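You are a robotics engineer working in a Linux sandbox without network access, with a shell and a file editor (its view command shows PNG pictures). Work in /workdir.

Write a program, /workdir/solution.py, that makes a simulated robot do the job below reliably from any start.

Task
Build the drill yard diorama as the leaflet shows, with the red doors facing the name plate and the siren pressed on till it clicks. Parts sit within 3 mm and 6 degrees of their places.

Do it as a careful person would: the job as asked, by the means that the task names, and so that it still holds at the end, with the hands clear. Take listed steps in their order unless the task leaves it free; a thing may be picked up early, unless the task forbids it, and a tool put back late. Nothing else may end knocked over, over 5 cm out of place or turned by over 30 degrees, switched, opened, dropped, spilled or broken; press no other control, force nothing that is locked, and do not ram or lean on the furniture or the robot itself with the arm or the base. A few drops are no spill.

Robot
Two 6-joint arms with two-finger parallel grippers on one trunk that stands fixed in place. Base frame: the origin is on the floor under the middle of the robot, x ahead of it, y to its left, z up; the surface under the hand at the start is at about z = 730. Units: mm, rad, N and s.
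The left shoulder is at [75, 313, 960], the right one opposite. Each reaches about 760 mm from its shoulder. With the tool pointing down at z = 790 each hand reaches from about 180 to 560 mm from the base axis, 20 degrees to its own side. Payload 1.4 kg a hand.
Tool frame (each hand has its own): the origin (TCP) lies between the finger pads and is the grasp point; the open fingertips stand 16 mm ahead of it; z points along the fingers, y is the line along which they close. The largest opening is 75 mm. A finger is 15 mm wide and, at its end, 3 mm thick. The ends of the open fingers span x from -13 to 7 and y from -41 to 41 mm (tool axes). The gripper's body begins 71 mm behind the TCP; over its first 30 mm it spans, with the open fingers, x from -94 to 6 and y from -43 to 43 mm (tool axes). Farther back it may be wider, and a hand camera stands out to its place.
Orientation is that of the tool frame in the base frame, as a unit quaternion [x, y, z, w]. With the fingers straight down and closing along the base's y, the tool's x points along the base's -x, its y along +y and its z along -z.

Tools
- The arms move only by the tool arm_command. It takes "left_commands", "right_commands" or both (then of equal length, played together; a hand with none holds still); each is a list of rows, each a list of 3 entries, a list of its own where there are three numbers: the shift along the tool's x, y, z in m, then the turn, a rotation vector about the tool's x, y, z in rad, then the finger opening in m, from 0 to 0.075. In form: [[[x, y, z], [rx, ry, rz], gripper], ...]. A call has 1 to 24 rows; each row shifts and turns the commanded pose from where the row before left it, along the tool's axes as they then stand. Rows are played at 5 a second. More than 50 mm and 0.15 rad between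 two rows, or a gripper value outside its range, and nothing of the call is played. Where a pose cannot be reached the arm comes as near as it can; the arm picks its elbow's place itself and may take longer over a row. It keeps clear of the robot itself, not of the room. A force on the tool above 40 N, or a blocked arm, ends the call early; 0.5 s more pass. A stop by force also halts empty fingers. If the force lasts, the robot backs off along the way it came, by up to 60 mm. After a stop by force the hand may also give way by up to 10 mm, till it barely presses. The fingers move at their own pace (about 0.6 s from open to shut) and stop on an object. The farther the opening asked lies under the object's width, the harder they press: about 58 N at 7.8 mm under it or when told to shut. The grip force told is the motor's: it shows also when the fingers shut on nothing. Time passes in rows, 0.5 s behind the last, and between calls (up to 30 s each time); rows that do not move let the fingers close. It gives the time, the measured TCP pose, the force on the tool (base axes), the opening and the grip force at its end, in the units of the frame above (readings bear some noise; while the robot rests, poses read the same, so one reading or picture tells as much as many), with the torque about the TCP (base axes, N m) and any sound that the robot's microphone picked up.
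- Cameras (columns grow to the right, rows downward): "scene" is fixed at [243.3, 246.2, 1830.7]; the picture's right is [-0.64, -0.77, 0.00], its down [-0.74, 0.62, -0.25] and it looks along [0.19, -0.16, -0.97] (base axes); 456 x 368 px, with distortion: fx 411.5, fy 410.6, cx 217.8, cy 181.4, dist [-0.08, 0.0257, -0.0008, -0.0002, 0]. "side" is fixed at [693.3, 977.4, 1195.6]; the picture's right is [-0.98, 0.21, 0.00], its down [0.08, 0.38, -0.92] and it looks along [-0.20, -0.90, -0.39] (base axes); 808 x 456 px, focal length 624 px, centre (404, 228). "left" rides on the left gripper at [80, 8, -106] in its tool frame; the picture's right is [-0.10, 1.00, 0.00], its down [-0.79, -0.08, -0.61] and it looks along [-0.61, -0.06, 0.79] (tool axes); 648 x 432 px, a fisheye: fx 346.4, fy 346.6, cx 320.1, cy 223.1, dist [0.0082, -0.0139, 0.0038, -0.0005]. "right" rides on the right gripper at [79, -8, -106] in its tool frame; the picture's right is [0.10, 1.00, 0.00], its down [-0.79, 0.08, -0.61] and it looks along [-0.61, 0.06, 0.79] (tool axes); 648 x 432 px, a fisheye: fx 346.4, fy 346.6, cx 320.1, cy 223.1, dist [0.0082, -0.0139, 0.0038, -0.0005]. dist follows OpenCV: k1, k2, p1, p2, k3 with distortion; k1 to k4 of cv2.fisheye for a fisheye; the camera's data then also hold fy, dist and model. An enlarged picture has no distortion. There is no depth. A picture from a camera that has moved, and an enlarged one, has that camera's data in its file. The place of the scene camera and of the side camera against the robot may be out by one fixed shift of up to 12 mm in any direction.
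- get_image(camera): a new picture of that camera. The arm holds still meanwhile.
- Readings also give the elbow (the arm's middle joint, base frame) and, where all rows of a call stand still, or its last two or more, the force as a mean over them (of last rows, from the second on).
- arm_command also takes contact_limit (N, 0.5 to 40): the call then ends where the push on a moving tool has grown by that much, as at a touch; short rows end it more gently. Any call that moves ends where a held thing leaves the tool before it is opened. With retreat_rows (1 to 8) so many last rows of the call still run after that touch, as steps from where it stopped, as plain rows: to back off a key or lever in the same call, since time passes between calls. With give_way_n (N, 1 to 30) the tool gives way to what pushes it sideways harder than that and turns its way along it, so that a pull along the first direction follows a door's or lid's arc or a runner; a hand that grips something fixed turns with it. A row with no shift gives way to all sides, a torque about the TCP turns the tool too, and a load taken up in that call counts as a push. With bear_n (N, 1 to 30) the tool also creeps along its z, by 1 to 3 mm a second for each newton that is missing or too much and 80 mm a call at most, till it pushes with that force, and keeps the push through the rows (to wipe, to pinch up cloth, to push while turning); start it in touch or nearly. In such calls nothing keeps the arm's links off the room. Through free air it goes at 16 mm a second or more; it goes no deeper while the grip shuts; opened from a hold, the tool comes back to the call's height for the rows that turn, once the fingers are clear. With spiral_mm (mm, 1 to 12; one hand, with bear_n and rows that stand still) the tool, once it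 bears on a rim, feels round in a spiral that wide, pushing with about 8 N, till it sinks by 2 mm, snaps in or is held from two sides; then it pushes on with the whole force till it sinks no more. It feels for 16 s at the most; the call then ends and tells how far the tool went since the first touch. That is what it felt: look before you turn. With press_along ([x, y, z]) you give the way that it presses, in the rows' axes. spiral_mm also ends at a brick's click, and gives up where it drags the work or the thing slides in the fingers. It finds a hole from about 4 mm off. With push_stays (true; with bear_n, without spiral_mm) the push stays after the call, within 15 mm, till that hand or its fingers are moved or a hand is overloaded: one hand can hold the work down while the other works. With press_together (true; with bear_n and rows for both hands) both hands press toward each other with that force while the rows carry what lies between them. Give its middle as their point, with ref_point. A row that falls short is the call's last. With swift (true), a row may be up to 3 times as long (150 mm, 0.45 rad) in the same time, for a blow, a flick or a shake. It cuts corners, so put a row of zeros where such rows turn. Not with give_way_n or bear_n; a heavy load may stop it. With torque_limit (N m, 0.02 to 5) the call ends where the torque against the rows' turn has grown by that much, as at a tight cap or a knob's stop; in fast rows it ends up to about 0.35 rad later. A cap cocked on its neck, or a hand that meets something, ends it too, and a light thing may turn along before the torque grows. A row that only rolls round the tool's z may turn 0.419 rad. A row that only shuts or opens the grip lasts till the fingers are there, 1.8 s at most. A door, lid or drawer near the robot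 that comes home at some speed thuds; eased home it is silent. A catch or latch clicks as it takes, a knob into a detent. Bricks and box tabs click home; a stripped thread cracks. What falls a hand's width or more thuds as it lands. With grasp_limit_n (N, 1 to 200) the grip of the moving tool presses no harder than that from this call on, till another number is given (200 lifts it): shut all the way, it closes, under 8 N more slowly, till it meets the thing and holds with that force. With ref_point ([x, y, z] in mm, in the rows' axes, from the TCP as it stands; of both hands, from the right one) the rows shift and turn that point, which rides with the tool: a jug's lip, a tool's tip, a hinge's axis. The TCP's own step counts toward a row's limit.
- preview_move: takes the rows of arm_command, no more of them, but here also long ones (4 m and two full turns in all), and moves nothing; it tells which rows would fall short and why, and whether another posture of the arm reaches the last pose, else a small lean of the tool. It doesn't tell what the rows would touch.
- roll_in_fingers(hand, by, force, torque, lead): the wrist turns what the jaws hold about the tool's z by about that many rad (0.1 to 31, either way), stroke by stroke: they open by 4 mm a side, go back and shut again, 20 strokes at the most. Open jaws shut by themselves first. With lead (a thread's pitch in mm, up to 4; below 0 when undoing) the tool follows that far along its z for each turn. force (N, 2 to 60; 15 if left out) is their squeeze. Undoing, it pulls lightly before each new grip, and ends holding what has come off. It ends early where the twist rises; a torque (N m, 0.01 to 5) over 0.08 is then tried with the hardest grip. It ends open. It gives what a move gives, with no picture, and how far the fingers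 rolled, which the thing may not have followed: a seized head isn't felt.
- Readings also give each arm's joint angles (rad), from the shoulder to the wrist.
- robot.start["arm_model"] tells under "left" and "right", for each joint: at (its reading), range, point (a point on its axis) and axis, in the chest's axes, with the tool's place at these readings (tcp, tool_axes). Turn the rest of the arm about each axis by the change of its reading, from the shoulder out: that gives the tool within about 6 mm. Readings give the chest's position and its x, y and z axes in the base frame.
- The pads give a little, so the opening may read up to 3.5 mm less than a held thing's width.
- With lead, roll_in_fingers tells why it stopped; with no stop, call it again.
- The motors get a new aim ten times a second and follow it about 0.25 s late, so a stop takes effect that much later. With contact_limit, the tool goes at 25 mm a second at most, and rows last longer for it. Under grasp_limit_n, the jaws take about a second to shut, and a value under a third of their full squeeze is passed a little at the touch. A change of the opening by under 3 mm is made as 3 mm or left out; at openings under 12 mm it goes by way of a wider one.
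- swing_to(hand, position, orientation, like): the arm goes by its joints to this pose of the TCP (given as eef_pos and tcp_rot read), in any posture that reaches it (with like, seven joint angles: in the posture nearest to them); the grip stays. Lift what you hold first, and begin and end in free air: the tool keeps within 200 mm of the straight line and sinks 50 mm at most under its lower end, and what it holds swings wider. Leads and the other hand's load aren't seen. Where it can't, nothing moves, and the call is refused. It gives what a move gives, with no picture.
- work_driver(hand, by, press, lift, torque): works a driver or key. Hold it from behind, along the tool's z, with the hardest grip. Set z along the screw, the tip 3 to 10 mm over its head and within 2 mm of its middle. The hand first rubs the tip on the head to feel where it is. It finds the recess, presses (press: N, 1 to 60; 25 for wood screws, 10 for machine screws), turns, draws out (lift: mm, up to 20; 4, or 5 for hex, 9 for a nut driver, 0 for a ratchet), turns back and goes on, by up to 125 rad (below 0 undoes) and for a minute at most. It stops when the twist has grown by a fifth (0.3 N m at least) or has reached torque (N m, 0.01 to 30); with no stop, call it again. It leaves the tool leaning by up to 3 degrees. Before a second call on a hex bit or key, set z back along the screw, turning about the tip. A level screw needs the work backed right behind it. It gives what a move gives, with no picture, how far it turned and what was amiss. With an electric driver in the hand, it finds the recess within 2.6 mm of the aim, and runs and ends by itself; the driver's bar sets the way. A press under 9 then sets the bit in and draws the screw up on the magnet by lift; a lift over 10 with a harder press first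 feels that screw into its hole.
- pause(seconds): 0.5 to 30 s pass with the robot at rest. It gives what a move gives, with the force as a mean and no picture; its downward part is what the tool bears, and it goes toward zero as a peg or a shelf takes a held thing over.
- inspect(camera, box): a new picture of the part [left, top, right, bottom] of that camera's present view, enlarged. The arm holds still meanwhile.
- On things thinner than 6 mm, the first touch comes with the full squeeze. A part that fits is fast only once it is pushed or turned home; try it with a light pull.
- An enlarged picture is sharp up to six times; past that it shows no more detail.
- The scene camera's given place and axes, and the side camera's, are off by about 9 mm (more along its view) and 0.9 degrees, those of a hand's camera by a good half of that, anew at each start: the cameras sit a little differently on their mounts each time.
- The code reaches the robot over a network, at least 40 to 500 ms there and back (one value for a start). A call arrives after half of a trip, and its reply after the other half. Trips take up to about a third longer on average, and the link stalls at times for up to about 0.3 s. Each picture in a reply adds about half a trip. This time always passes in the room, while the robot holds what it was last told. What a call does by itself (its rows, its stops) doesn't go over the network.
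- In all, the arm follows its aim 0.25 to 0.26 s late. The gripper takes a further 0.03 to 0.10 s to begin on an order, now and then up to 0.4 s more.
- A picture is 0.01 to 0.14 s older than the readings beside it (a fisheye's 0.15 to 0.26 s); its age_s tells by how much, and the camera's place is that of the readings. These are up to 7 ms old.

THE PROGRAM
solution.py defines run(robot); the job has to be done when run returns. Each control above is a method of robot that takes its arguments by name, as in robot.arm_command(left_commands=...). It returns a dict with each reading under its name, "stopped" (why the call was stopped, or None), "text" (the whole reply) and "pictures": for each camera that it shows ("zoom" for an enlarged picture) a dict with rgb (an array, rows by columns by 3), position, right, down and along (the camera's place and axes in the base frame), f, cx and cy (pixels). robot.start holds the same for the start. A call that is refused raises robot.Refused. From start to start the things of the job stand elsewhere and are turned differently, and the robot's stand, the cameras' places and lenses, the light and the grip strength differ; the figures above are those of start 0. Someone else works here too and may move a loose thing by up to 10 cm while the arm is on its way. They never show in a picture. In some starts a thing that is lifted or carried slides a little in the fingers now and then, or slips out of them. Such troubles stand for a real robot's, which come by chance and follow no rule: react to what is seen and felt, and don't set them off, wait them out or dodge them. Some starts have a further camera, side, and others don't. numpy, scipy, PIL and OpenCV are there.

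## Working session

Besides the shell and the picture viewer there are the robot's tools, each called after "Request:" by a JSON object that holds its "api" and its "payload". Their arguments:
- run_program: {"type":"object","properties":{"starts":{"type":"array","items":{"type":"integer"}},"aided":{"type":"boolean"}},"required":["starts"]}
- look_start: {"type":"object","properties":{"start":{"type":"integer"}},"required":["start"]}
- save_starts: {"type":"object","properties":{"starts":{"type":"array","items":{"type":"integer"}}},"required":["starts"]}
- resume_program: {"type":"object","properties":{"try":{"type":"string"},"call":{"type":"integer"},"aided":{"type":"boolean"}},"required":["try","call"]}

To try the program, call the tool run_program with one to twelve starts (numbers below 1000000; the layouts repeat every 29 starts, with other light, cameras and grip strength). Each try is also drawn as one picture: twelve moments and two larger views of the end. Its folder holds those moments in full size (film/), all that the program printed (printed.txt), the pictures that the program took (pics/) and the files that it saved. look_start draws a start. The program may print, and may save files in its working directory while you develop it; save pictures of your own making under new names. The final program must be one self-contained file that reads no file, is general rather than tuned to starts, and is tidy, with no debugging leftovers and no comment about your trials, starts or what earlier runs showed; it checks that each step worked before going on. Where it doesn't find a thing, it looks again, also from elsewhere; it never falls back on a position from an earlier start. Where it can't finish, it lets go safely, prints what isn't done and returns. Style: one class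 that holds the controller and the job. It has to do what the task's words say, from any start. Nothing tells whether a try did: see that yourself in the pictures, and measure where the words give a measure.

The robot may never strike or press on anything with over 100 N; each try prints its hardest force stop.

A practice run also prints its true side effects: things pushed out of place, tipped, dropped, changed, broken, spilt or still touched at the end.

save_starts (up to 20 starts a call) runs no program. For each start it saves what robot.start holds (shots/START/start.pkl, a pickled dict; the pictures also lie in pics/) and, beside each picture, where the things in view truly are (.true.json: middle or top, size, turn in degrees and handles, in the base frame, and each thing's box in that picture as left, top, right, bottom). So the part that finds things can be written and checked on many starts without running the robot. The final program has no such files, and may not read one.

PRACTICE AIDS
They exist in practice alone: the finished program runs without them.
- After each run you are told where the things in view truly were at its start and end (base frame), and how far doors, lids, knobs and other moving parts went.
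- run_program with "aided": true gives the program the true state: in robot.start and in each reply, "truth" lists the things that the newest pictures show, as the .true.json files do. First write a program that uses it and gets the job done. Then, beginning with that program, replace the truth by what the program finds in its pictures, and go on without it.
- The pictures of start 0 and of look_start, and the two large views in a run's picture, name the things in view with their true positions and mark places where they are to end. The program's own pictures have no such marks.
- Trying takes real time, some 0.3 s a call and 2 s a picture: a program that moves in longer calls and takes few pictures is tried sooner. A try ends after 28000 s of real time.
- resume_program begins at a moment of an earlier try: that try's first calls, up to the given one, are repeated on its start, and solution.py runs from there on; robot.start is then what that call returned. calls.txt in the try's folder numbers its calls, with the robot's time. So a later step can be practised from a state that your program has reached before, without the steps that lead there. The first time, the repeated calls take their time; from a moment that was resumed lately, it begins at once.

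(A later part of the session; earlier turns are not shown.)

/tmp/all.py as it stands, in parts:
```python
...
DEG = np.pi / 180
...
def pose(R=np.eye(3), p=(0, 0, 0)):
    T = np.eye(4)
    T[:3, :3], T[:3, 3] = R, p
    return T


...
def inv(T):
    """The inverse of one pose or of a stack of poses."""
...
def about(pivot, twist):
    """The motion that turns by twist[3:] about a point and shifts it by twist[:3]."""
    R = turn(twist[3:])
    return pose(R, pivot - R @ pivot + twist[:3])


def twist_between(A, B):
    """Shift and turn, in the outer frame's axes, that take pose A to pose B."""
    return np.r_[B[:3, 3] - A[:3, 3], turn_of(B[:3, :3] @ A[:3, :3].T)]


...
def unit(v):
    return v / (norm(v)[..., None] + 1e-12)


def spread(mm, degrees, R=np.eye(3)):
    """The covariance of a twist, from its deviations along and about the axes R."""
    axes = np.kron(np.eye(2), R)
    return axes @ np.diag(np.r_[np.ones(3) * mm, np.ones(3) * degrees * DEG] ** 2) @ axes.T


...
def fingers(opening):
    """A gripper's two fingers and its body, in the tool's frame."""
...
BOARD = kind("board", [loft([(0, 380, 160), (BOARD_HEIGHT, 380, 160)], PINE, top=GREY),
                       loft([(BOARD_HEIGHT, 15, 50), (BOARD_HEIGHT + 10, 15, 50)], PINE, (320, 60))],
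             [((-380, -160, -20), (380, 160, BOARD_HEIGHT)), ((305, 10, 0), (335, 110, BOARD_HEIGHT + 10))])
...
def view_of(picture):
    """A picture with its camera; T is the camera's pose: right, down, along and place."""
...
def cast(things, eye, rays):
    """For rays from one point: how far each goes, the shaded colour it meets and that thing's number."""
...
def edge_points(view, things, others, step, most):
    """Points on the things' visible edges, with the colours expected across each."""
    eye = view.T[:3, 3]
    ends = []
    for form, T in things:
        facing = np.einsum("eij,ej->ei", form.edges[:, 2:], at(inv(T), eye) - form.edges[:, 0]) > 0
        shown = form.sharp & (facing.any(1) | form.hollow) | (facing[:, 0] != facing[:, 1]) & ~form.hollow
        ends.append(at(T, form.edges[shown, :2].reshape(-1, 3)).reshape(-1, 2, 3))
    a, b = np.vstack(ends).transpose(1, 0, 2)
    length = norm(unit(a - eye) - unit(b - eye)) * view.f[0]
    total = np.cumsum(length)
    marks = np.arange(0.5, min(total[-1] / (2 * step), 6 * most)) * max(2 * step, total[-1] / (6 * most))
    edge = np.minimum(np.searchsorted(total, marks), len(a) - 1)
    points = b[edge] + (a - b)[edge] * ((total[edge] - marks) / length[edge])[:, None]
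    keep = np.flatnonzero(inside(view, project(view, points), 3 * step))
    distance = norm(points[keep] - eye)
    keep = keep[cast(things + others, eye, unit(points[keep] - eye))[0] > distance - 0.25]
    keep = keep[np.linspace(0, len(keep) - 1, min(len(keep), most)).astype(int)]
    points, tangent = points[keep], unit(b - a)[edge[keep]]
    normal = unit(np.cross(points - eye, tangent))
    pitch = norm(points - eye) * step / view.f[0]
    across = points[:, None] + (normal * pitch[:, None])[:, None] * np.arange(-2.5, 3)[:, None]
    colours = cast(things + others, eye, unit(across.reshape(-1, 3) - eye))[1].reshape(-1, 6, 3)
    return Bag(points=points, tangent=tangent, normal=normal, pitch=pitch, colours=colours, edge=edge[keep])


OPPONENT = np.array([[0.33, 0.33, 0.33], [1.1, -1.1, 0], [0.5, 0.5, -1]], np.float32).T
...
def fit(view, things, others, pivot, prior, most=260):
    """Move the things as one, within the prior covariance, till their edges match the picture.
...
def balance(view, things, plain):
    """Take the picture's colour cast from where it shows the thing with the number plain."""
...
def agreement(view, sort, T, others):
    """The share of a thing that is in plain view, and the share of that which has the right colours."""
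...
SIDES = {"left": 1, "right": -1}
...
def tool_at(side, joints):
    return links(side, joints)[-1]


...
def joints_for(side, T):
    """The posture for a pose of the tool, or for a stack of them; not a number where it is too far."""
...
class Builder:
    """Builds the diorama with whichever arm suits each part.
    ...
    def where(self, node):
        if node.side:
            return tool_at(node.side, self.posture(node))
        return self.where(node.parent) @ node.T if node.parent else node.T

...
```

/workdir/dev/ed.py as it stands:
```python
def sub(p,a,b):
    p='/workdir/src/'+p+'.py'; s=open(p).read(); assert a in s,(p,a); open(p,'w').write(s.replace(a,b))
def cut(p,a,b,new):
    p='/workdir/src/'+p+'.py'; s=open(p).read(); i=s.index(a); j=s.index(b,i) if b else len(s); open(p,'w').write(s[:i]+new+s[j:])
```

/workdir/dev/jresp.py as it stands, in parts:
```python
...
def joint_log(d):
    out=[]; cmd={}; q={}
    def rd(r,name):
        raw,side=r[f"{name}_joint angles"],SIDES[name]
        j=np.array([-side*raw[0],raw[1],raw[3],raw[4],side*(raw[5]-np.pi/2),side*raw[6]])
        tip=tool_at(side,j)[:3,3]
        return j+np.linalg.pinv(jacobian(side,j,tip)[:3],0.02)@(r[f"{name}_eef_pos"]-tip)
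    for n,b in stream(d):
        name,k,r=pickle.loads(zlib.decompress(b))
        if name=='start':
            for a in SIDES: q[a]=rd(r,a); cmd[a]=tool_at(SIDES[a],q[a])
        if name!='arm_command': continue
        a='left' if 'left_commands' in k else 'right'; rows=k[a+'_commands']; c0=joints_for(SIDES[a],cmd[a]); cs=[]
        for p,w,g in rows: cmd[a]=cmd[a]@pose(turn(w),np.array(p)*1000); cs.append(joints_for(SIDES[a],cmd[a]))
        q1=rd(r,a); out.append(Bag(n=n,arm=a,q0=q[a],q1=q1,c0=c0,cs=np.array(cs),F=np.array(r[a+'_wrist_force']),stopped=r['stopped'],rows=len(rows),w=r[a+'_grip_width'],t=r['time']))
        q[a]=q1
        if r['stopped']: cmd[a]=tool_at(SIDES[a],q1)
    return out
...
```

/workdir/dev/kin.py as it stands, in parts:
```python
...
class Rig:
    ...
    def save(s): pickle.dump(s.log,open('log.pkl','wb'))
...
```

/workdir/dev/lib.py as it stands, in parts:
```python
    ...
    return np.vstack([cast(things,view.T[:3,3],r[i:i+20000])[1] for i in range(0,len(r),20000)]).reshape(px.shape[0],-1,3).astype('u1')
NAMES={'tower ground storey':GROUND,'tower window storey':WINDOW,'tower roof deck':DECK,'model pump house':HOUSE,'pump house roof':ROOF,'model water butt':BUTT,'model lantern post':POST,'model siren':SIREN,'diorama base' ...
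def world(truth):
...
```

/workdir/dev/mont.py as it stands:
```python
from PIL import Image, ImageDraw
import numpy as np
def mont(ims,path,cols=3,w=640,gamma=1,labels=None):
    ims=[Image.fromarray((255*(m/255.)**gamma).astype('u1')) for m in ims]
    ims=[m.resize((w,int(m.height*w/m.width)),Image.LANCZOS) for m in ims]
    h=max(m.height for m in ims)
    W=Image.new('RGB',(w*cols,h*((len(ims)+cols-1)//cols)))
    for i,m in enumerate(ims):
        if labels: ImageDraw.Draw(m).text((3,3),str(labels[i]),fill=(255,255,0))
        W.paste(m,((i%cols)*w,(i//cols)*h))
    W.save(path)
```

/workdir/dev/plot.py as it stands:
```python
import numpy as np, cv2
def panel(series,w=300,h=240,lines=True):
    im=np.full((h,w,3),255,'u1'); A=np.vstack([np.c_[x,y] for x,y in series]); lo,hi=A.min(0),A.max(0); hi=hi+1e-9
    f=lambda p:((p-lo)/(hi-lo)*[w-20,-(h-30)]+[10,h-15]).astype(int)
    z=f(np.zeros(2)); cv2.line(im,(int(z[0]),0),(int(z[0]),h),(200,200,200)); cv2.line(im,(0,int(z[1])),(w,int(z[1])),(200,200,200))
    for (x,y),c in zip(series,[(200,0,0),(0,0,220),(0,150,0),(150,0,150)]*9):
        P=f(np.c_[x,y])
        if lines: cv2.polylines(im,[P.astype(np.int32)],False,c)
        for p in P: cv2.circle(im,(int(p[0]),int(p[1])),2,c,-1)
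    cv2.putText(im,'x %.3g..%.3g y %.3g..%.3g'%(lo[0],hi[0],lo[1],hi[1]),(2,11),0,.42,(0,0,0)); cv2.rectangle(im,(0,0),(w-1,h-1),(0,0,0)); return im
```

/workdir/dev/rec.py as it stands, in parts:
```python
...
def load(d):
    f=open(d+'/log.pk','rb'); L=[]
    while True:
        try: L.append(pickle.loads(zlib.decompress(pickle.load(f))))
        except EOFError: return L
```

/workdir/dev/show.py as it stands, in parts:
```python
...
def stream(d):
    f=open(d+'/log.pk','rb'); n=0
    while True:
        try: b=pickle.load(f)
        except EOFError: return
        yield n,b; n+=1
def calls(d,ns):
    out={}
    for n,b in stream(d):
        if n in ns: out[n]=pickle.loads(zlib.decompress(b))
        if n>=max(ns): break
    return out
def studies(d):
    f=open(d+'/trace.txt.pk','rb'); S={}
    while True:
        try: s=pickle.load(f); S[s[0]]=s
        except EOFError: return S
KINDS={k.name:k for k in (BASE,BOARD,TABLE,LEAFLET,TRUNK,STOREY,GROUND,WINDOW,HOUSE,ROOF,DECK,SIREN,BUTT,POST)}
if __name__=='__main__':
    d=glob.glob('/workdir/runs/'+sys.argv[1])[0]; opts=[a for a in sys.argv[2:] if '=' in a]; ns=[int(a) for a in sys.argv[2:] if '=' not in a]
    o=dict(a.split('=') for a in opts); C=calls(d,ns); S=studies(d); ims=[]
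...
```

View /tmp/s.png

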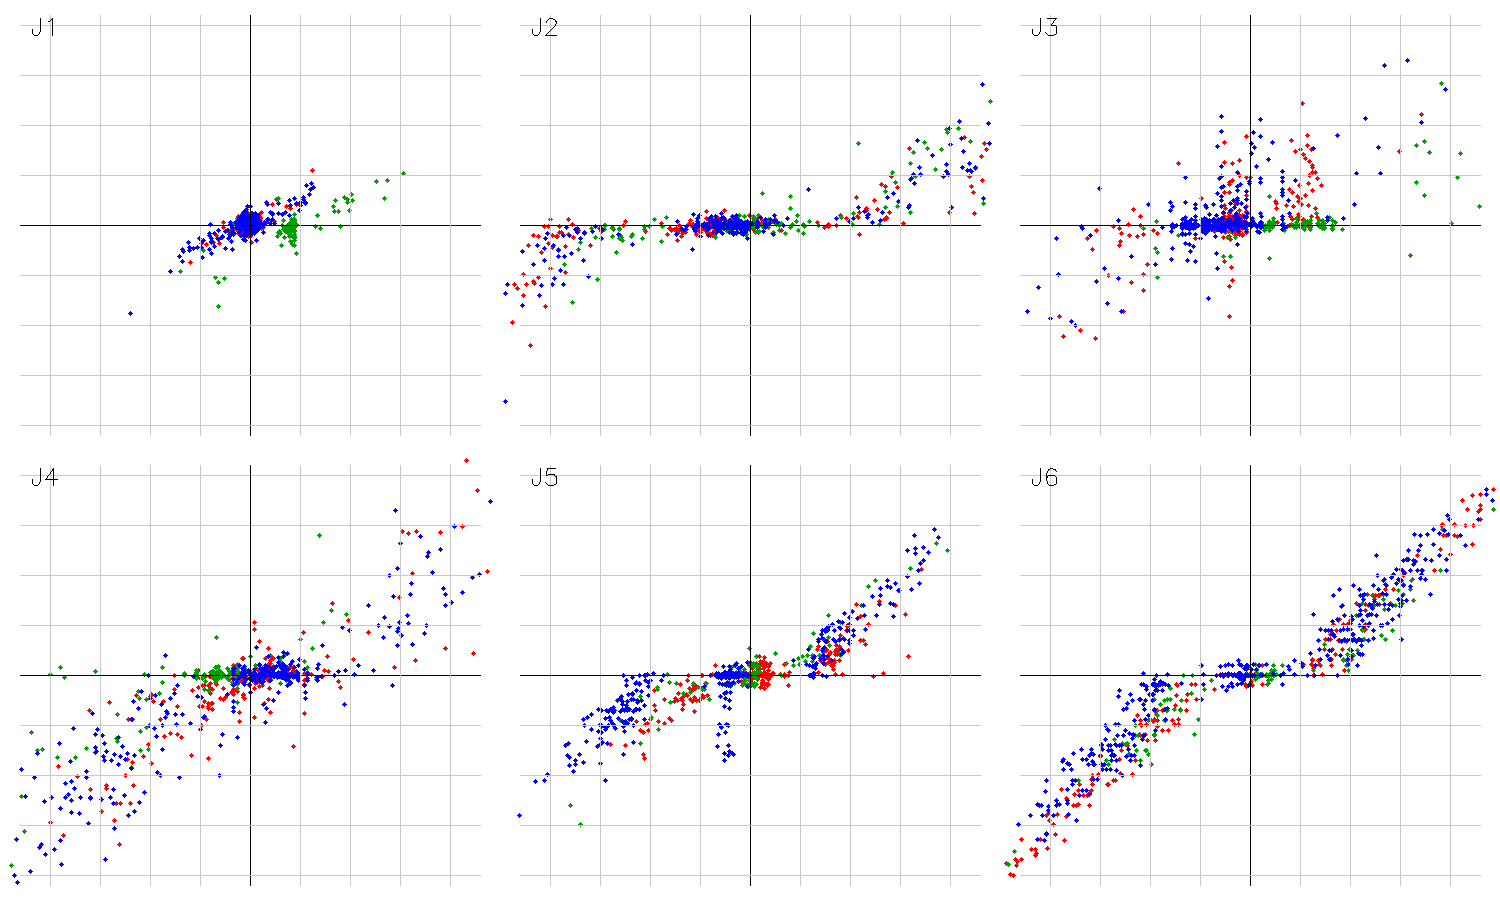

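```bash
cd /workdir; cat > /tmp/a.py <<'E'
import sys; sys.path.insert(0,'/workdir/dev')
from lib import *
from plot import panel
P=[]
for s,arm in (('2','left'),('2','right'),('7','right')):
  L=[r for r in pickle.load(open('/tmp/j_011_start%s.pk'%s,'rb')) if r.arm==arm and r.n<660]
  stop=[r.n for r in L if r.stopped]; L=[r for r in L if not stop or r.n<stop[0]]
  for j in range(6):
    ser=[]
    for sg in (1,-1):
        R=[r for r in L if (r.q1[j]-r.q0[j])*sg>0.003 and len(r.cs)>2 and (r.cs[-1,j]-r.cs[-3,j])*sg>0]
        ser.append((np.array([r.n for r in R]),np.clip([(r.cs[-1,j]-r.q1[j])*1000 for r in R],-50,50)))
    P.append(panel(ser,w=500,h=170,lines=False))
P=np.vstack([np.hstack([P[j+6*k] for k in range(3)]) for j in range(6)])
cv2.imwrite('/tmp/s.png',P[...,::-1])
E
python3 /tmp/a.py
```

```text
(no output)
```

View /tmp/s.png

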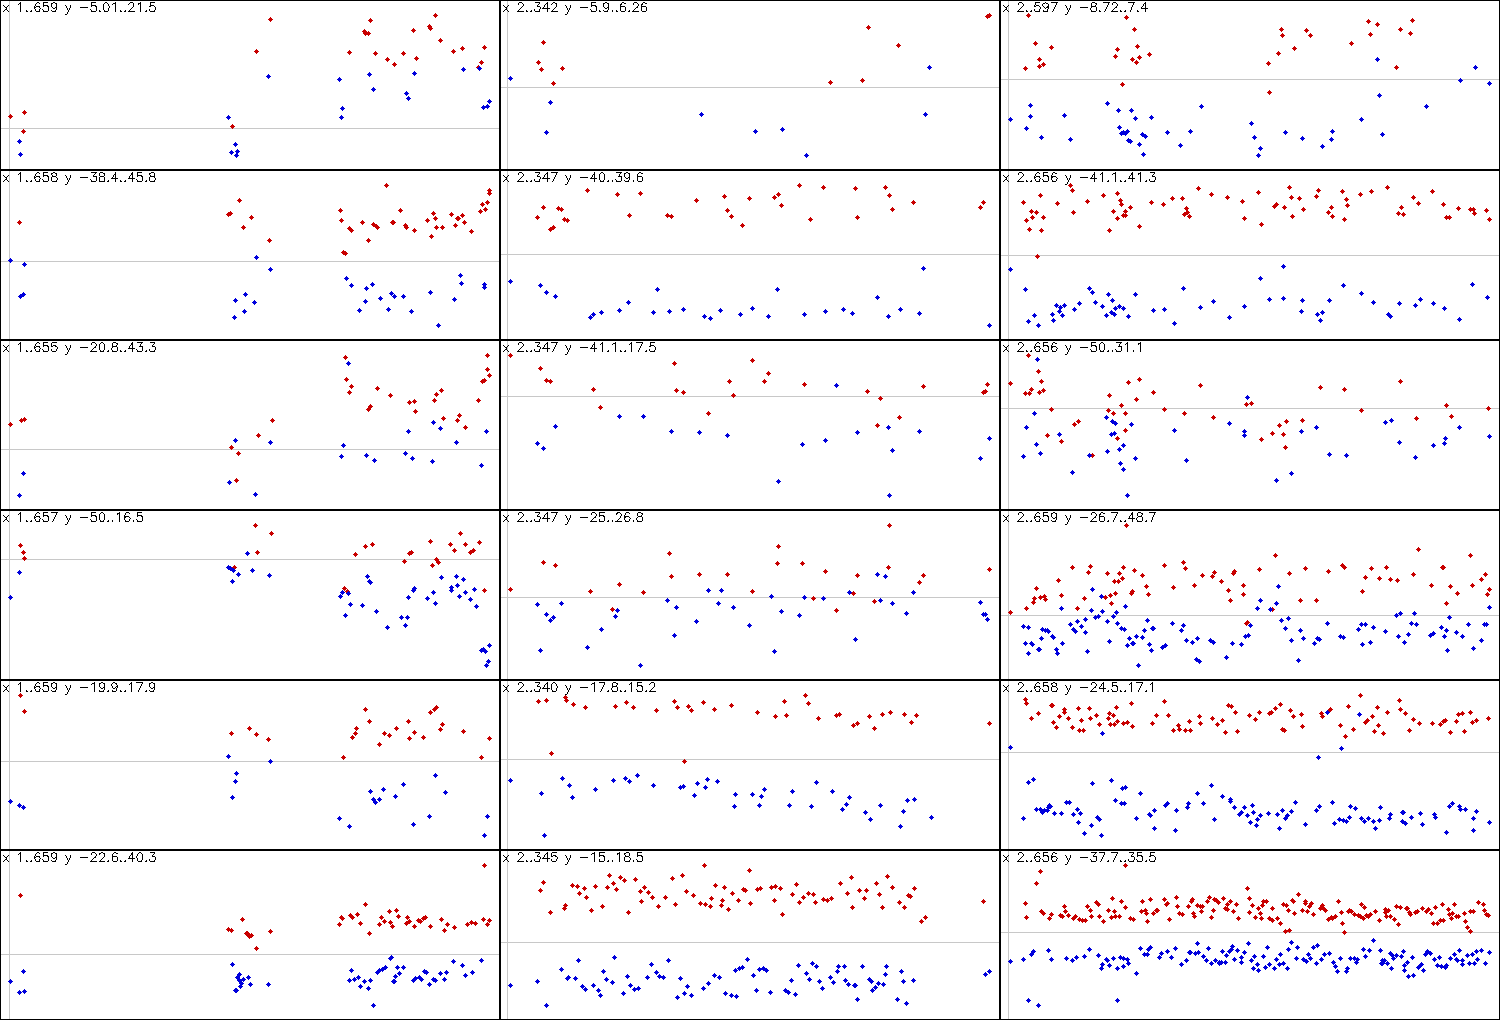

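```bash
cd /workdir; cat > /tmp/a.py <<'E'
import sys,re; sys.path.insert(0,'/workdir/dev')
from show import *
seen={}
for d in ('011_start2','011_start7'):
  for n,b in stream('/workdir/runs/'+d):
    name,k,r=pickle.loads(zlib.decompress(b))
    if name!='arm_command': continue
    for l in r['text'].split('\n'):
        p=re.sub(r'[-\d.]+','#',l)
        seen.setdefault(p,[]).append((d[-1],n,l))
for p,v in seen.items():
    if len(v)<300: print(len(v),[x[:2] for x in v[:12]],v[0][2][:300])
L=[r for r in pickle.load(open('/tmp/j_011_start2.pk','rb')) if r.arm=='left' and 295<r.n<460]
for r in L[-14:]: print(r.n,r.rows,((r.cs[-1]-r.q1)*1000).round(),((r.q1-r.q0)*1000).round(),r.q1.round(2),r.F)
E
python3 /tmp/a.py
```

```text
202 [('2', 1), ('2', 14), ('2', 16), ('2', 17), ('2', 19), ('2', 21), ('2', 300), ('2', 303), ('2', 305), ('2', 306), ('2', 307), ('2', 308)] left joints allow a turn about the tool's z of: [1.222, -3.316]
25 [('2', 17), ('2', 34), ('2', 295), ('2', 307), ('2', 335), ('2', 346), ('2', 353), ('2', 368), ('2', 449), ('2', 461), ('2', 486), ('2', 490)] left_mean force: [0.65, -0.95, -0.29]
25 [('2', 17), ('2', 34), ('2', 295), ('2', 307), ('2', 335), ('2', 346), ('2', 353), ('2', 368), ('2', 449), ('2', 461), ('2', 486), ('2', 490)] right_mean force: [0.74, 0.41, 0.48]
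1 [('2', 349)] stopped in row 4 (right hand): the held thing left the tool; the commanded pose is now the measured one
1 [('2', 645)] left hand out of reach, approached as far as the arm can: row 15 (row 15: the arm would meet the robot's body; short by 8.0 mm and 0.0 rad)
1 [('2', 664)] heard: thud, thud, thud
1 [('2', 664)] stopped in row 10 (left hand): the held thing left the tool; the commanded pose is now the measured one
330 4 [ -2.  11. -20.   8.   9.   8.] [-1.  1. -1. -1.  4. 52.] [-0.76  1.    1.07  1.07 -0.01 -1.45] [-0.5  1.   0. ]
331 4 [ -2.   3.  -3.  -1.   3. -13.] [  0.  -0.  -1.  -2.  -2. -21.] [-0.76  0.99  1.07  1.07 -0.02 -1.47] [ 1.1 -0.2  0.3]
332 6 [-1. 26. -5. -5. -2.  9.] [ -1.  28.   1. -18.   4.  16.] [-0.76  1.02  1.07  1.05 -0.01 -1.46] [-1.1  1.9  1.2]
334 2 [ -4.  11. -14.   3.   2.  -1.] [ 1. -1. -5.  4. -2. -0.] [-0.76  1.02  1.06  1.06 -0.01 -1.46] [-1.4  1.8  0.5]
335 2 [ -4.  11. -12.   3.   2.  -1.] [ 0. -0. -2.  0.  0.  0.] [-0.76  1.02  1.06  1.06 -0.01 -1.46] [-1.8  1.5  0.5]
336 5 [  0. -25. -21.  16.  -7. -11.] [  1. -36. -51.  88.   0.  -2.] [-0.76  0.99  1.01  1.15 -0.01 -1.46] [-0.2 -0.6 -1.4]
339 21 [15.  2.  6.  4.  7.  3.] [ 1341. -1372.  1181.   158.    15.   667.] [ 0.59 -0.39  2.19  1.3   0.   -0.79] [0.2 0.5 0.3]
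356 19 [ 10.  13.   3.  -8.   6. -13.] [-1287.   946.  -861.  -101.   260.  -787.] [-0.7   0.56  1.33  1.2   0.26 -1.58] [-1.6  0.5  0.2]
358 19 [21. -5. 13. 12. -0. 10.] [1290. -929.  860.   90. -269.  776.] [ 0.59 -0.37  2.19  1.29 -0.01 -0.81] [ 0.9  0.3 -0.5]
453 23 [  9.  30.  -3. -18. -15.  14.] [-1432.  1502. -1466.  -242.  -157.   189.] [-0.84  1.13  0.72  1.05 -0.16 -0.62] [-2.6  2.8  0.3]
455 7 [  2.  25.   2. -15.  -6.  17.] [ -8. 138. -62. -78. -16.  24.] [-0.85  1.27  0.66  0.97 -0.18 -0.59] [-1.7  1.5  0.9]
457 4 [  4.   6.  43. -14.  -6.  16.] [-11.  16. -47.   8.  -0.   6.] [-0.86  1.29  0.61  0.98 -0.18 -0.59] [-1.3  1.1  0.6]
458 4 [  8.   2.  42. -14.   1.   2.] [ 1.  6.  4. 28.  4. -0.] [-0.86  1.29  0.62  1.01 -0.18 -0.59] [ 0.6  0.3 -0.6]
459 3 [  9.   9.  40. -32.  -5.   1.] [ 0. -1.  0.  1.  0.  0.] [-0.86  1.29  0.62  1.01 -0.18 -0.59] [-2.   1.6  1. ]
```

```bash
cd /workdir; cat > /tmp/a.py <<'E'
import sys; sys.path.insert(0,'/workdir/dev')
from show import *
from plot import panel
P=[]
for s,arm,n0,n1 in (('7','right',46,130),('2','right',40,190),('2','right',372,447)):
  L=[r for r in pickle.load(open('/tmp/j_011_start%s.pk'%s,'rb')) if r.arm==arm]
  S=studies('/workdir/runs/011_start'+s); B0=None; rows=[]
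  for n in sorted(S):
    if not n0<=n<=n1: continue
    _,T,f,c,things,tool=S[n]; B=dict(things)['base']; B0=B if B0 is None else B0
    q=joints_for(SIDES[arm],B0@inv(B)@tool[0]); r=[r for r in L if r.n<n][-1]
    rows.append(np.r_[r.q1,q])
  rows=np.array(rows); rows=(rows-np.median(rows,0))*1000
  for j in range(6): P.append(panel([(rows[:,j],rows[:,6+j]-rows[:,j])],w=500,h=170))
P=np.vstack([np.hstack([P[j+6*k] for k in range(3)]) for j in range(6)])
cv2.imwrite('/tmp/s.png',P[...,::-1])
E
python3 /tmp/a.py
```

```text
(no output)
```

View /tmp/s.png

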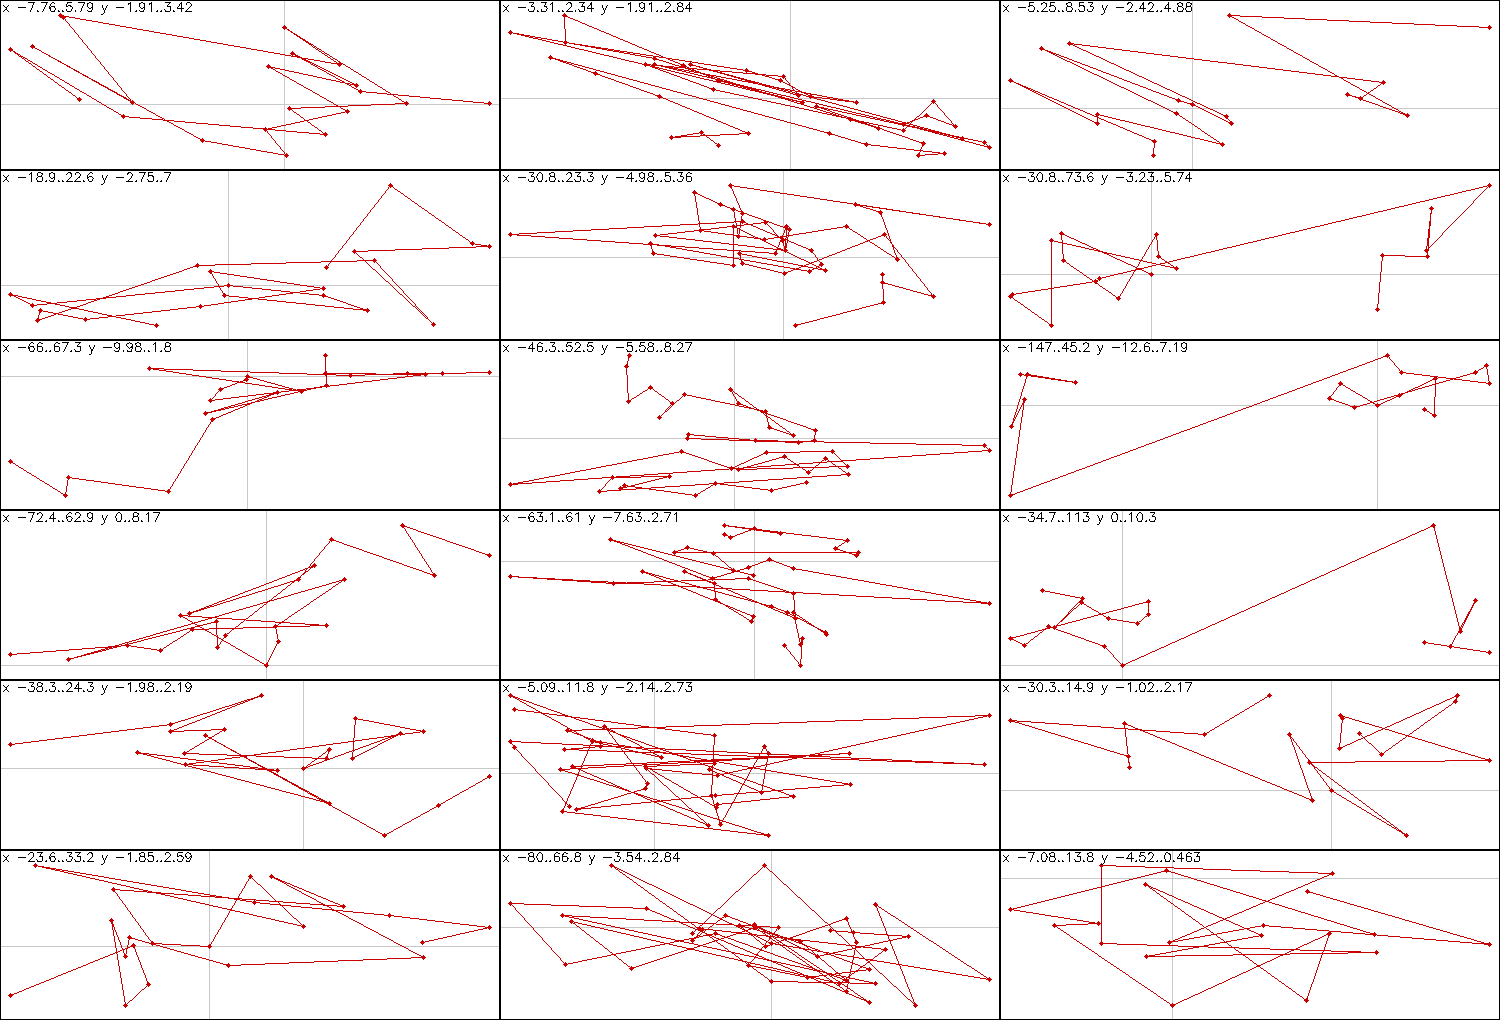

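```bash
cd /workdir; cat > /tmp/a.py <<'E'
import sys; sys.path.insert(0,'/workdir/dev')
from show import *
C=calls('/workdir/runs/011_start2',list(range(40,75)))
L={r.n:r for r in pickle.load(open('/tmp/j_011_start2.pk','rb'))}
q0=L[41].q1 if 41 in L else L[42].q1
for n,(name,k,r) in C.items():
    raw=np.array(r['right_joint angles']) if 'right_joint angles' in r else None
    if name=='arm_command':
        j=np.array([raw[0],raw[1],raw[3],raw[4],-(raw[5]-np.pi/2),-raw[6]])
        print(n,'cmd',((L[n].cs[-1]-q0)*1000).round().astype(int),'raw',((j-q0)*1000).round().astype(int),'eef-fk',(r['right_eef_pos']-tool_at(-1,j)[:3,3]).round(1))
    else:
        p=r['pictures']['right']; print(n,'pic',p['position'],p.get('age_s'),list(r.keys())[:6])
E
python3 /tmp/a.py
```

```text
40 pic [407.3  60.8 908.7] 0.23 ['stopped', 'text', 'taken', 'truth', 'pictures']
41 cmd [ 2 20  9 -3 15  8] raw [0 0 0 0 0 0] eef-fk [-0.1 -0.1  0.1]
42 cmd [ 0  0 -5  4 19 58] raw [ 0  0  0  3  5 49] eef-fk [ 0.7 -0.2  0.7]
43 cmd [-1 26 -6  7 22 14] raw [ 0  7  0  7  7 23] eef-fk [0.5 0.7 0.5]
44 cmd [ 0  6 -7  9 -4 -9] raw [ 0  5  0  5  2 -1] eef-fk [0.  0.2 0.2]
45 pic [405.6  60.2 904.8] 0.245 ['stopped', 'text', 'taken', 'truth', 'pictures']
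46 cmd [  2  -4  10   2 -11 -19] raw [ 0  5  0  5 -2 -3] eef-fk [ 0.2 -0.2  0.2]
47 cmd [-1  4 -6  9 15 29] raw [ 0  5  0  5  2 16] eef-fk [-0.  -0.1  0.2]
48 pic [403.9  58.8 905.1] 0.258 ['stopped', 'text', 'taken', 'truth', 'pictures']
49 cmd [  1  -3   7   3   4 -21] raw [  0   3   4   5   0 -12] eef-fk [-0.3  0.3 -0.8]
50 cmd [ 1  4 -1  8 17  6] raw [ 0  5  5  5  2 -7] eef-fk [0.  0.5 0.4]
51 cmd [  1   4  -1   8   5 -22] raw [  0   5   5   5   0 -17] eef-fk [-0.   0.5  0.4]
52 cmd [ 1  4 -1  9 17 -1] raw [  0   5   5   5   2 -12] eef-fk [-0.1  0.4  0.3]
53 pic [405.6  60.6 903.7] 0.245 ['stopped', 'text', 'taken', 'truth', 'pictures']
54 cmd [  2  -4  14   1   5 -51] raw [  2   3   9   3   0 -40] eef-fk [ 0.  -0.5 -0.5]
55 cmd [  1 -23   4   7  17   1] raw [  0   3   7   7   5 -12] eef-fk [-0.3  0.4 -0.1]
56 cmd [  1   1   1  10   8 -47] raw [  0   3   7   7   4 -36] eef-fk [-0.7  0.1 -0.6]
57 cmd [  1 -26   2  11   7 -18] raw [  2   3   7   7   4 -29] eef-fk [ 0.2 -0.1  0.2]
58 cmd [  1  47   1 -16   6 -28] raw [  0  10   9   3   4 -31] eef-fk [ 0.  -0.2 -0.2]
59 pic [407.1  61.  900.4] 0.234 ['stopped', 'text', 'taken', 'truth', 'pictures']
60 cmd [ -2 -31  -2  13  -4  11] raw [-1  5  7 12  4  4] eef-fk [0.3 0.2 0.2]
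61 pic [403.7  58.3 903.3] 0.255 ['stopped', 'text', 'taken', 'truth', 'pictures']
62 cmd [  0 -41  14   8  -7 -74] raw [  0  -7  11  12   0 -64] eef-fk [-0.1  0.3  0.3]
63 cmd [  1 -14   6  13   3 -42] raw [  2  -7  12  10   2 -55] eef-fk [ 0.1 -0.5 -0.1]
64 cmd [  1 -13   8  12   4 -70] raw [  0  -7  12  12   2 -57] eef-fk [-0.2  0.3 -0.1]
65 cmd [  1 -13   7  13   5 -76] raw [ -1  -7  12  12   4 -64] eef-fk [ 0.3 -0.2 -0.2]
66 pic [410.5  62.1 907.1] 0.234 ['stopped', 'text', 'taken', 'truth', 'pictures']
67 cmd [   1  -21   23    5    6 -110] raw [  0  -7  28   7   2 -97] eef-fk [0.2 0.1 0.2]
68 cmd [  0 -45  23 -11   5 -29] raw [  0 -13  28   1   4 -38] eef-fk [-0.2 -0.4 -0.4]
69 cmd [   0  -19   24    0    7 -113] raw [   2  -11   28    1    2 -106] eef-fk [-0.  -0.2 -0. ]
70 pic [413.   64.4 905.1] 0.242 ['stopped', 'text', 'taken', 'truth', 'pictures']
71 cmd [   3  -26   39   -7    6 -152] raw [   2  -11   28    1    4 -143] eef-fk [-0.  -0.4  0.2]
72 cmd [  1 -18  24   0   7 -97] raw [   2  -11   30   -2    4 -110] eef-fk [ 0.8 -0.1  0.7]
73 cmd [  1 -18  25  -4   7 -73] raw [  2 -11  30  -2   2 -89] eef-fk [0.4 0.3 0.4]
74 pic [411.2  63.8 905.2] 0.242 ['stopped', 'text', 'taken', 'truth', 'pictures']
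```

```bash
cd /workdir; cat > /tmp/a.py <<'E'
import sys; sys.path.insert(0,'/workdir/dev')
from show import *
d='/workdir/runs/011_start2'
C=calls(d,[0]+list(range(40,150))); S=studies(d)
L={r.n:r for r in pickle.load(open('/tmp/j_011_start2.pk','rb'))}
st=C[0][2]; 
class R: start=st
b=Builder(R); cam=b.arms[1].camera
rows=[];B0=None
for n,(name,k,r) in C.items():
    if name=='get_image' and n in S:
        v=view_of(r['pictures']['right']); qc=joints_for(-1,v.T@inv(cam.mount))
        _,T,f,c,things,tool=S[n]; B=dict(things)['base']; B0=B if B0 is None else B0
        q=joints_for(-1,B0@inv(B)@tool[0]); rr=C[n-1][2]
        Tr=pose(Rotation.from_quat(rr['right_tcp_rot']).as_matrix(),rr['right_eef_pos'])
        rows.append(np.r_[L[n-1].q1,qc,q,joints_for(-1,Tr)])
rows=np.array(rows); rows=(rows-np.median(rows,0))*1000
np.set_printoptions(precision=1)
print('cam-read sd',(rows[:,6:12]-rows[:,:6]).std(0)); print('quat-read sd',(rows[:,18:]-rows[:,:6]).std(0)); print('quat-cam sd',(rows[:,18:]-rows[:,6:12]).std(0))
for nme,a in (('read',0),('cam',6),('quat',18)): print(nme,np.diff(rows[:,12:18]-rows[:,a:a+6],axis=0).std(0))
print(rows[:20,[0,6,18,12]].T); print(rows[:20,[4,10,22,16]].T)
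print(C[45][2]['pictures']['right'].keys(), C[45][2]['pictures']['right']['right'], C[45][2]['text'])
E
python3 /tmp/a.py
```

```text
Traceback (most recent call last):
  File "/tmp/a.py", line 14, in <module>
    q=joints_for(-1,B0@inv(B)@tool[0]); rr=C[n-1][2]
                                           ~^^^^^
KeyError: 39
```

```bash
cd /workdir; sed -i 's/list(range(40,150))/list(range(39,150))/' /tmp/a.py; python3 /tmp/a.py
```

```text
cam-read sd [0.4 0.6 1.1 0.9 0.6 0.9]
quat-read sd [0.3 0.9 1.7 1.6 0.9 1. ]
quat-cam sd [0.4 1.1 2.  1.8 0.8 1. ]
read [1.1 1.8 1.8 1.7 1.4 1.9]
cam [0.9 1.5 1.6 2.1 1.2 2.6]
quat [1.2 2.4 2.7 3.  1.5 2.1]
[[-1.2 -1.4 -1.7 -0.8 -1.9 -2.6 -3.1  0.1  0.6  1.5  1.2  1.3  0.   2.   2.   1.   1.3  1.6  1.4  1. ]
 [-1.3 -1.4 -2.  -0.6 -1.6 -2.9 -2.7 -0.2  0.2  1.3  1.   1.4  0.   1.3  0.7  0.3  0.9  0.9  1.6  0.9]
 [-1.6 -1.4 -1.5 -1.1 -2.3 -2.8 -2.9 -0.1  0.5  1.4  1.7  1.5 -0.1  1.5  2.3  1.   1.1  1.   1.6  1. ]
 [-2.4 -2.2 -2.7 -1.7 -1.5 -1.4 -1.4 -0.7 -0.7 -0.  -0.4  0.   0.1  0.8  0.7  0.4  1.   1.   1.6  0.2]]
[[-6.9  0.2  0.1  0.4  1.9  2.1  1.8  0.   0.2 -2.3  0.3  0.3  3.  -7.  -4.1 -1.7 -3.7 -2.2 -2.2 -4.7]
 [-6.3  0.4  0.   0.2  3.   1.9  1.6  0.9  0.7 -1.   0.6  1.1  3.9 -5.4 -3.3 -0.3 -2.4 -0.6 -1.3 -4. ]
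 [-5.3  0.7 -0.3  1.7  3.6  3.1  1.4  1.2  0.8 -1.7 -0.9  0.   3.7 -5.3 -4.6 -1.2 -2.9  0.1 -2.5 -4.2]
 [-3.5  2.6  0.5 -0.3  4.   3.9  2.3  1.3  1.7 -0.9  0.2  0.3  3.3 -3.2 -1.9  0.  -0.9 -1.4 -1.6 -4.8]]
dict_keys(['position', 'right', 'down', 'along', 'f', 'cx', 'cy', 'fy', 'dist', 'model', 'age_s', 'rgb']) [ 0.8  0.5 -0. ] taken
```

```bash
cd /workdir; python3 dev/show.py 011_start2 30 302 647 654 raw=1 cols=4 w=375; cp /tmp/s.png /tmp/s1.png; python3 dev/show.py 011_start7 30 raw=1 cols=1 w=375;  python3 -c "
from PIL import Image
a=Image.open('/tmp/s1.png');b=Image.open('/tmp/s.png');W=Image.new('RGB',(1875,max(a.height,b.height)));W.paste(a,(0,0));W.paste(b,(1500,0));W.save('/tmp/s.png')"
```

```text
(no output)
```

View /tmp/s.png

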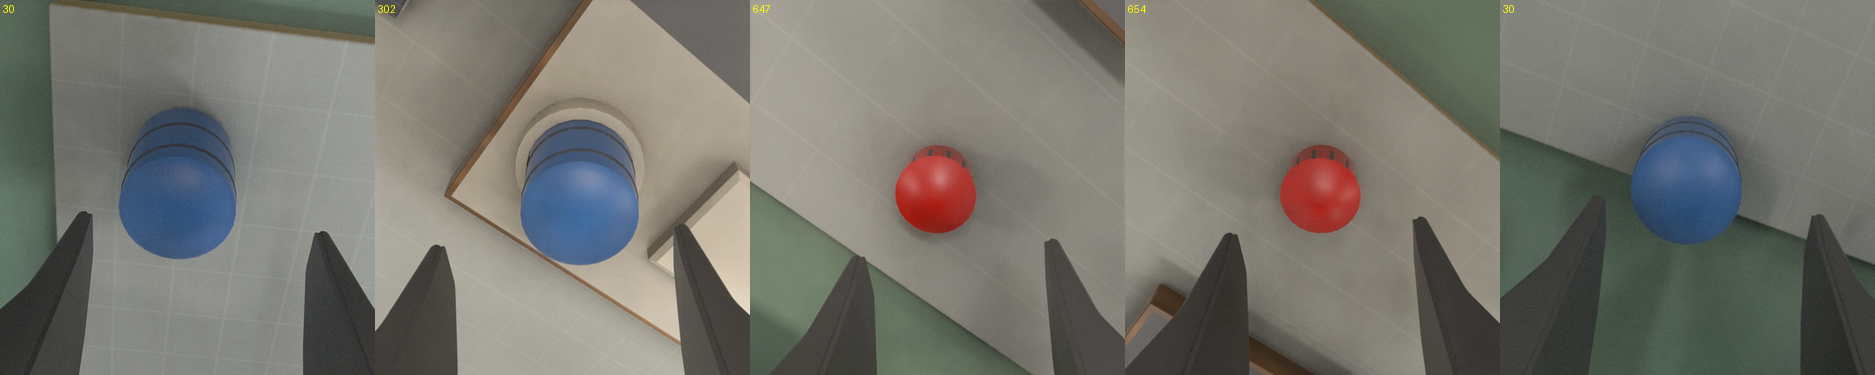

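```bash
cd /workdir; python3 - <<'E'
import sys; sys.path.insert(0,'dev')
from ed import *
sub('c_vision','''    keep = keep[cast(things + others, eye, unit(points[keep] - eye))[0] > distance - 0.25]
''','''    for forms, give in ((things, 0.25), (others, 3)):
        shown = cast(forms, eye, unit(points[keep] - eye))[0] > distance - give
        keep, distance = keep[shown], distance[shown]
''')
sub('c_vision','''    colours = cast(things + others, eye, unit(across.reshape(-1, 3) - eye))[1].reshape(-1, 6, 3)
    return Bag(points=points, tangent=tangent, normal=normal, pitch=pitch, colours=colours, edge=edge[keep])''','''    rays = unit(across.reshape(-1, 3) - eye)
    (depth, colours, _), (behind, background, _) = cast(things, eye, rays), cast(others, eye, rays)
    colours = np.where((depth < behind + 3)[:, None], colours, background).reshape(-1, 6, 3)
    return Bag(points=points, tangent=tangent, normal=normal, pitch=pitch, colours=colours)''')
E
cat > dev/vtest.py <<'E'
from show import *
import lib
def scene(S,C,n):
    _,T,f,c,things,tool=S[n][:6]; v=view_of(list(C[n][2]['pictures'].values())[-1]); v.T=T
    th=[(KINDS[a],b) for a,b in things]
    forms=[(k.form,b) for k,b in th]+[(fingers(round(tool[1])),tool[0])]
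    balance(v,forms,[k for k,_ in th].index(BOARD) if 0 else next(i for i,(k,_) in enumerate(th) if k is BOARD))
    return v,th,forms,tool[0]
if __name__=='__main__':
  rng=np.random.default_rng(0)
  base=np.array([[0.33, 0.33, 0.33], [1.1, -1.1, 0], [0.5, 0.5, -1]], np.float32)
  for d,name,ref,n1 in (('7','water butt',37,70),('2','water butt',36,70),('2','pump house',370,420),('2','roof',463,484),('2','ground storey',498,537),('2','roof deck',618,640)):
    d='/workdir/runs/011_start'+d; S=studies(d); ns=[n for n in sorted(S) if ref<=n<=n1][:9]; C=calls(d,ns)
    sc=[scene(S,C,n) for n in ns]; i=next(i for i,(k,_) in enumerate(sc[0][1]) if k.name==name); sort=sc[0][1][i][0]
    H=inv(sc[0][3])@sc[0][1][i][1]
    for w in (1,2,3):
        lib.OPPONENT[:]=(base*np.array([[1],[w],[w]])).T; out=[]
        for v,th,forms,tool in sc:
          for rep in range(2):
            T=tool@H; P=spread((2.5,.6,2.5),(2,5,2),tool[:3,:3]); T=about(T[:3,3],np.linalg.cholesky(P)@rng.normal(size=6)*.7)@T
            oth=forms[:i]+forms[i+1:]; r=fit(v,[(sort.form,T)],oth,T[:3,3],P); t=twist_between(H,inv(tool)@r.motion@T)
            out.append(np.r_[t[:3],t[3:]/DEG,r.match,agreement(v,sort,r.motion@T,oth)[1]])
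        out=np.array(out); print(name,w,'mean',out.mean(0)[[0,1,2,4,6,7]],'sd',out.std(0)[[0,1,2,4]],'min',out.min(0)[6:])
E
cd dev; time python3 vtest.py
```

```text
water butt 1 mean [ 0.29 -0.15  0.06  0.69  0.33  0.78] sd [0.91 0.31 0.73 1.58] min [0.27 0.73]
water butt 2 mean [ 0.02 -0.12  0.28  0.42  0.38  0.78] sd [0.52 0.1  0.76 0.31] min [0.33 0.73]
water butt 3 mean [-0.16 -0.05  0.61  0.42  0.4   0.78] sd [0.46 0.14 0.77 0.23] min [0.35 0.73]
water butt 1 mean [0.42 0.22 0.08 0.76 0.43 0.75] sd [0.68 0.17 0.74 0.62] min [0.4  0.71]
water butt 2 mean [0.26 0.14 0.02 0.42 0.45 0.75] sd [0.54 0.1  0.79 0.27] min [0.43 0.72]
water butt 3 mean [ 0.21  0.06 -0.03  0.27  0.47  0.75] sd [0.38 0.07 0.66 0.21] min [0.45 0.72]
pump house 1 mean [ 0.13 -0.03 -0.34  0.5   0.47  0.64] sd [0.53 0.06 0.31 1.16] min [0.45 0.63]
pump house 2 mean [ 0.22 -0.02 -0.16  0.69  0.52  0.64] sd [0.51 0.05 0.25 1.18] min [0.5  0.63]
pump house 3 mean [ 0.21  0.02 -0.    0.77  0.55  0.65] sd [0.54 0.07 0.22 1.19] min [0.53 0.63]
roof 1 mean [ 0.07 -0.01 -0.1  -0.16  0.57  0.75] sd [0.14 0.06 0.23 0.16] min [0.53 0.74]
roof 2 mean [ 0.15  0.02 -0.2  -0.1   0.57  0.75] sd [0.15 0.07 0.23 0.14] min [0.54 0.74]
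roof 3 mean [ 0.13  0.01 -0.16 -0.1   0.57  0.75] sd [0.14 0.06 0.25 0.13] min [0.54 0.74]
ground storey 1 mean [ 0.27 -0.19  0.16  0.37  0.48  0.74] sd [0.29 0.15 0.38 0.16] min [0.46 0.71]
ground storey 2 mean [ 0.05 -0.15  0.44  0.35  0.51  0.74] sd [0.33 0.09 0.36 0.1 ] min [0.5  0.71]
ground storey 3 mean [ 0.05 -0.08  0.46  0.36  0.54  0.74] sd [0.26 0.08 0.33 0.08] min [0.53 0.71]
roof deck 1 mean [ 0.11  0.18 -0.05  0.24  0.37  0.71] sd [0.26 0.14 0.36 0.14] min [0.36 0.69]
roof deck 2 mean [-0.13  0.08  0.31  0.23  0.43  0.72] sd [0.3  0.13 0.39 0.12] min [0.41 0.69]
roof deck 3 mean [-0.05  0.11  0.24  0.27  0.45  0.72] sd [0.21 0.15 0.29 0.12] min [0.43 0.69]
real	0m17.233s
user	0m33.673s
sys	0m0.119s
```

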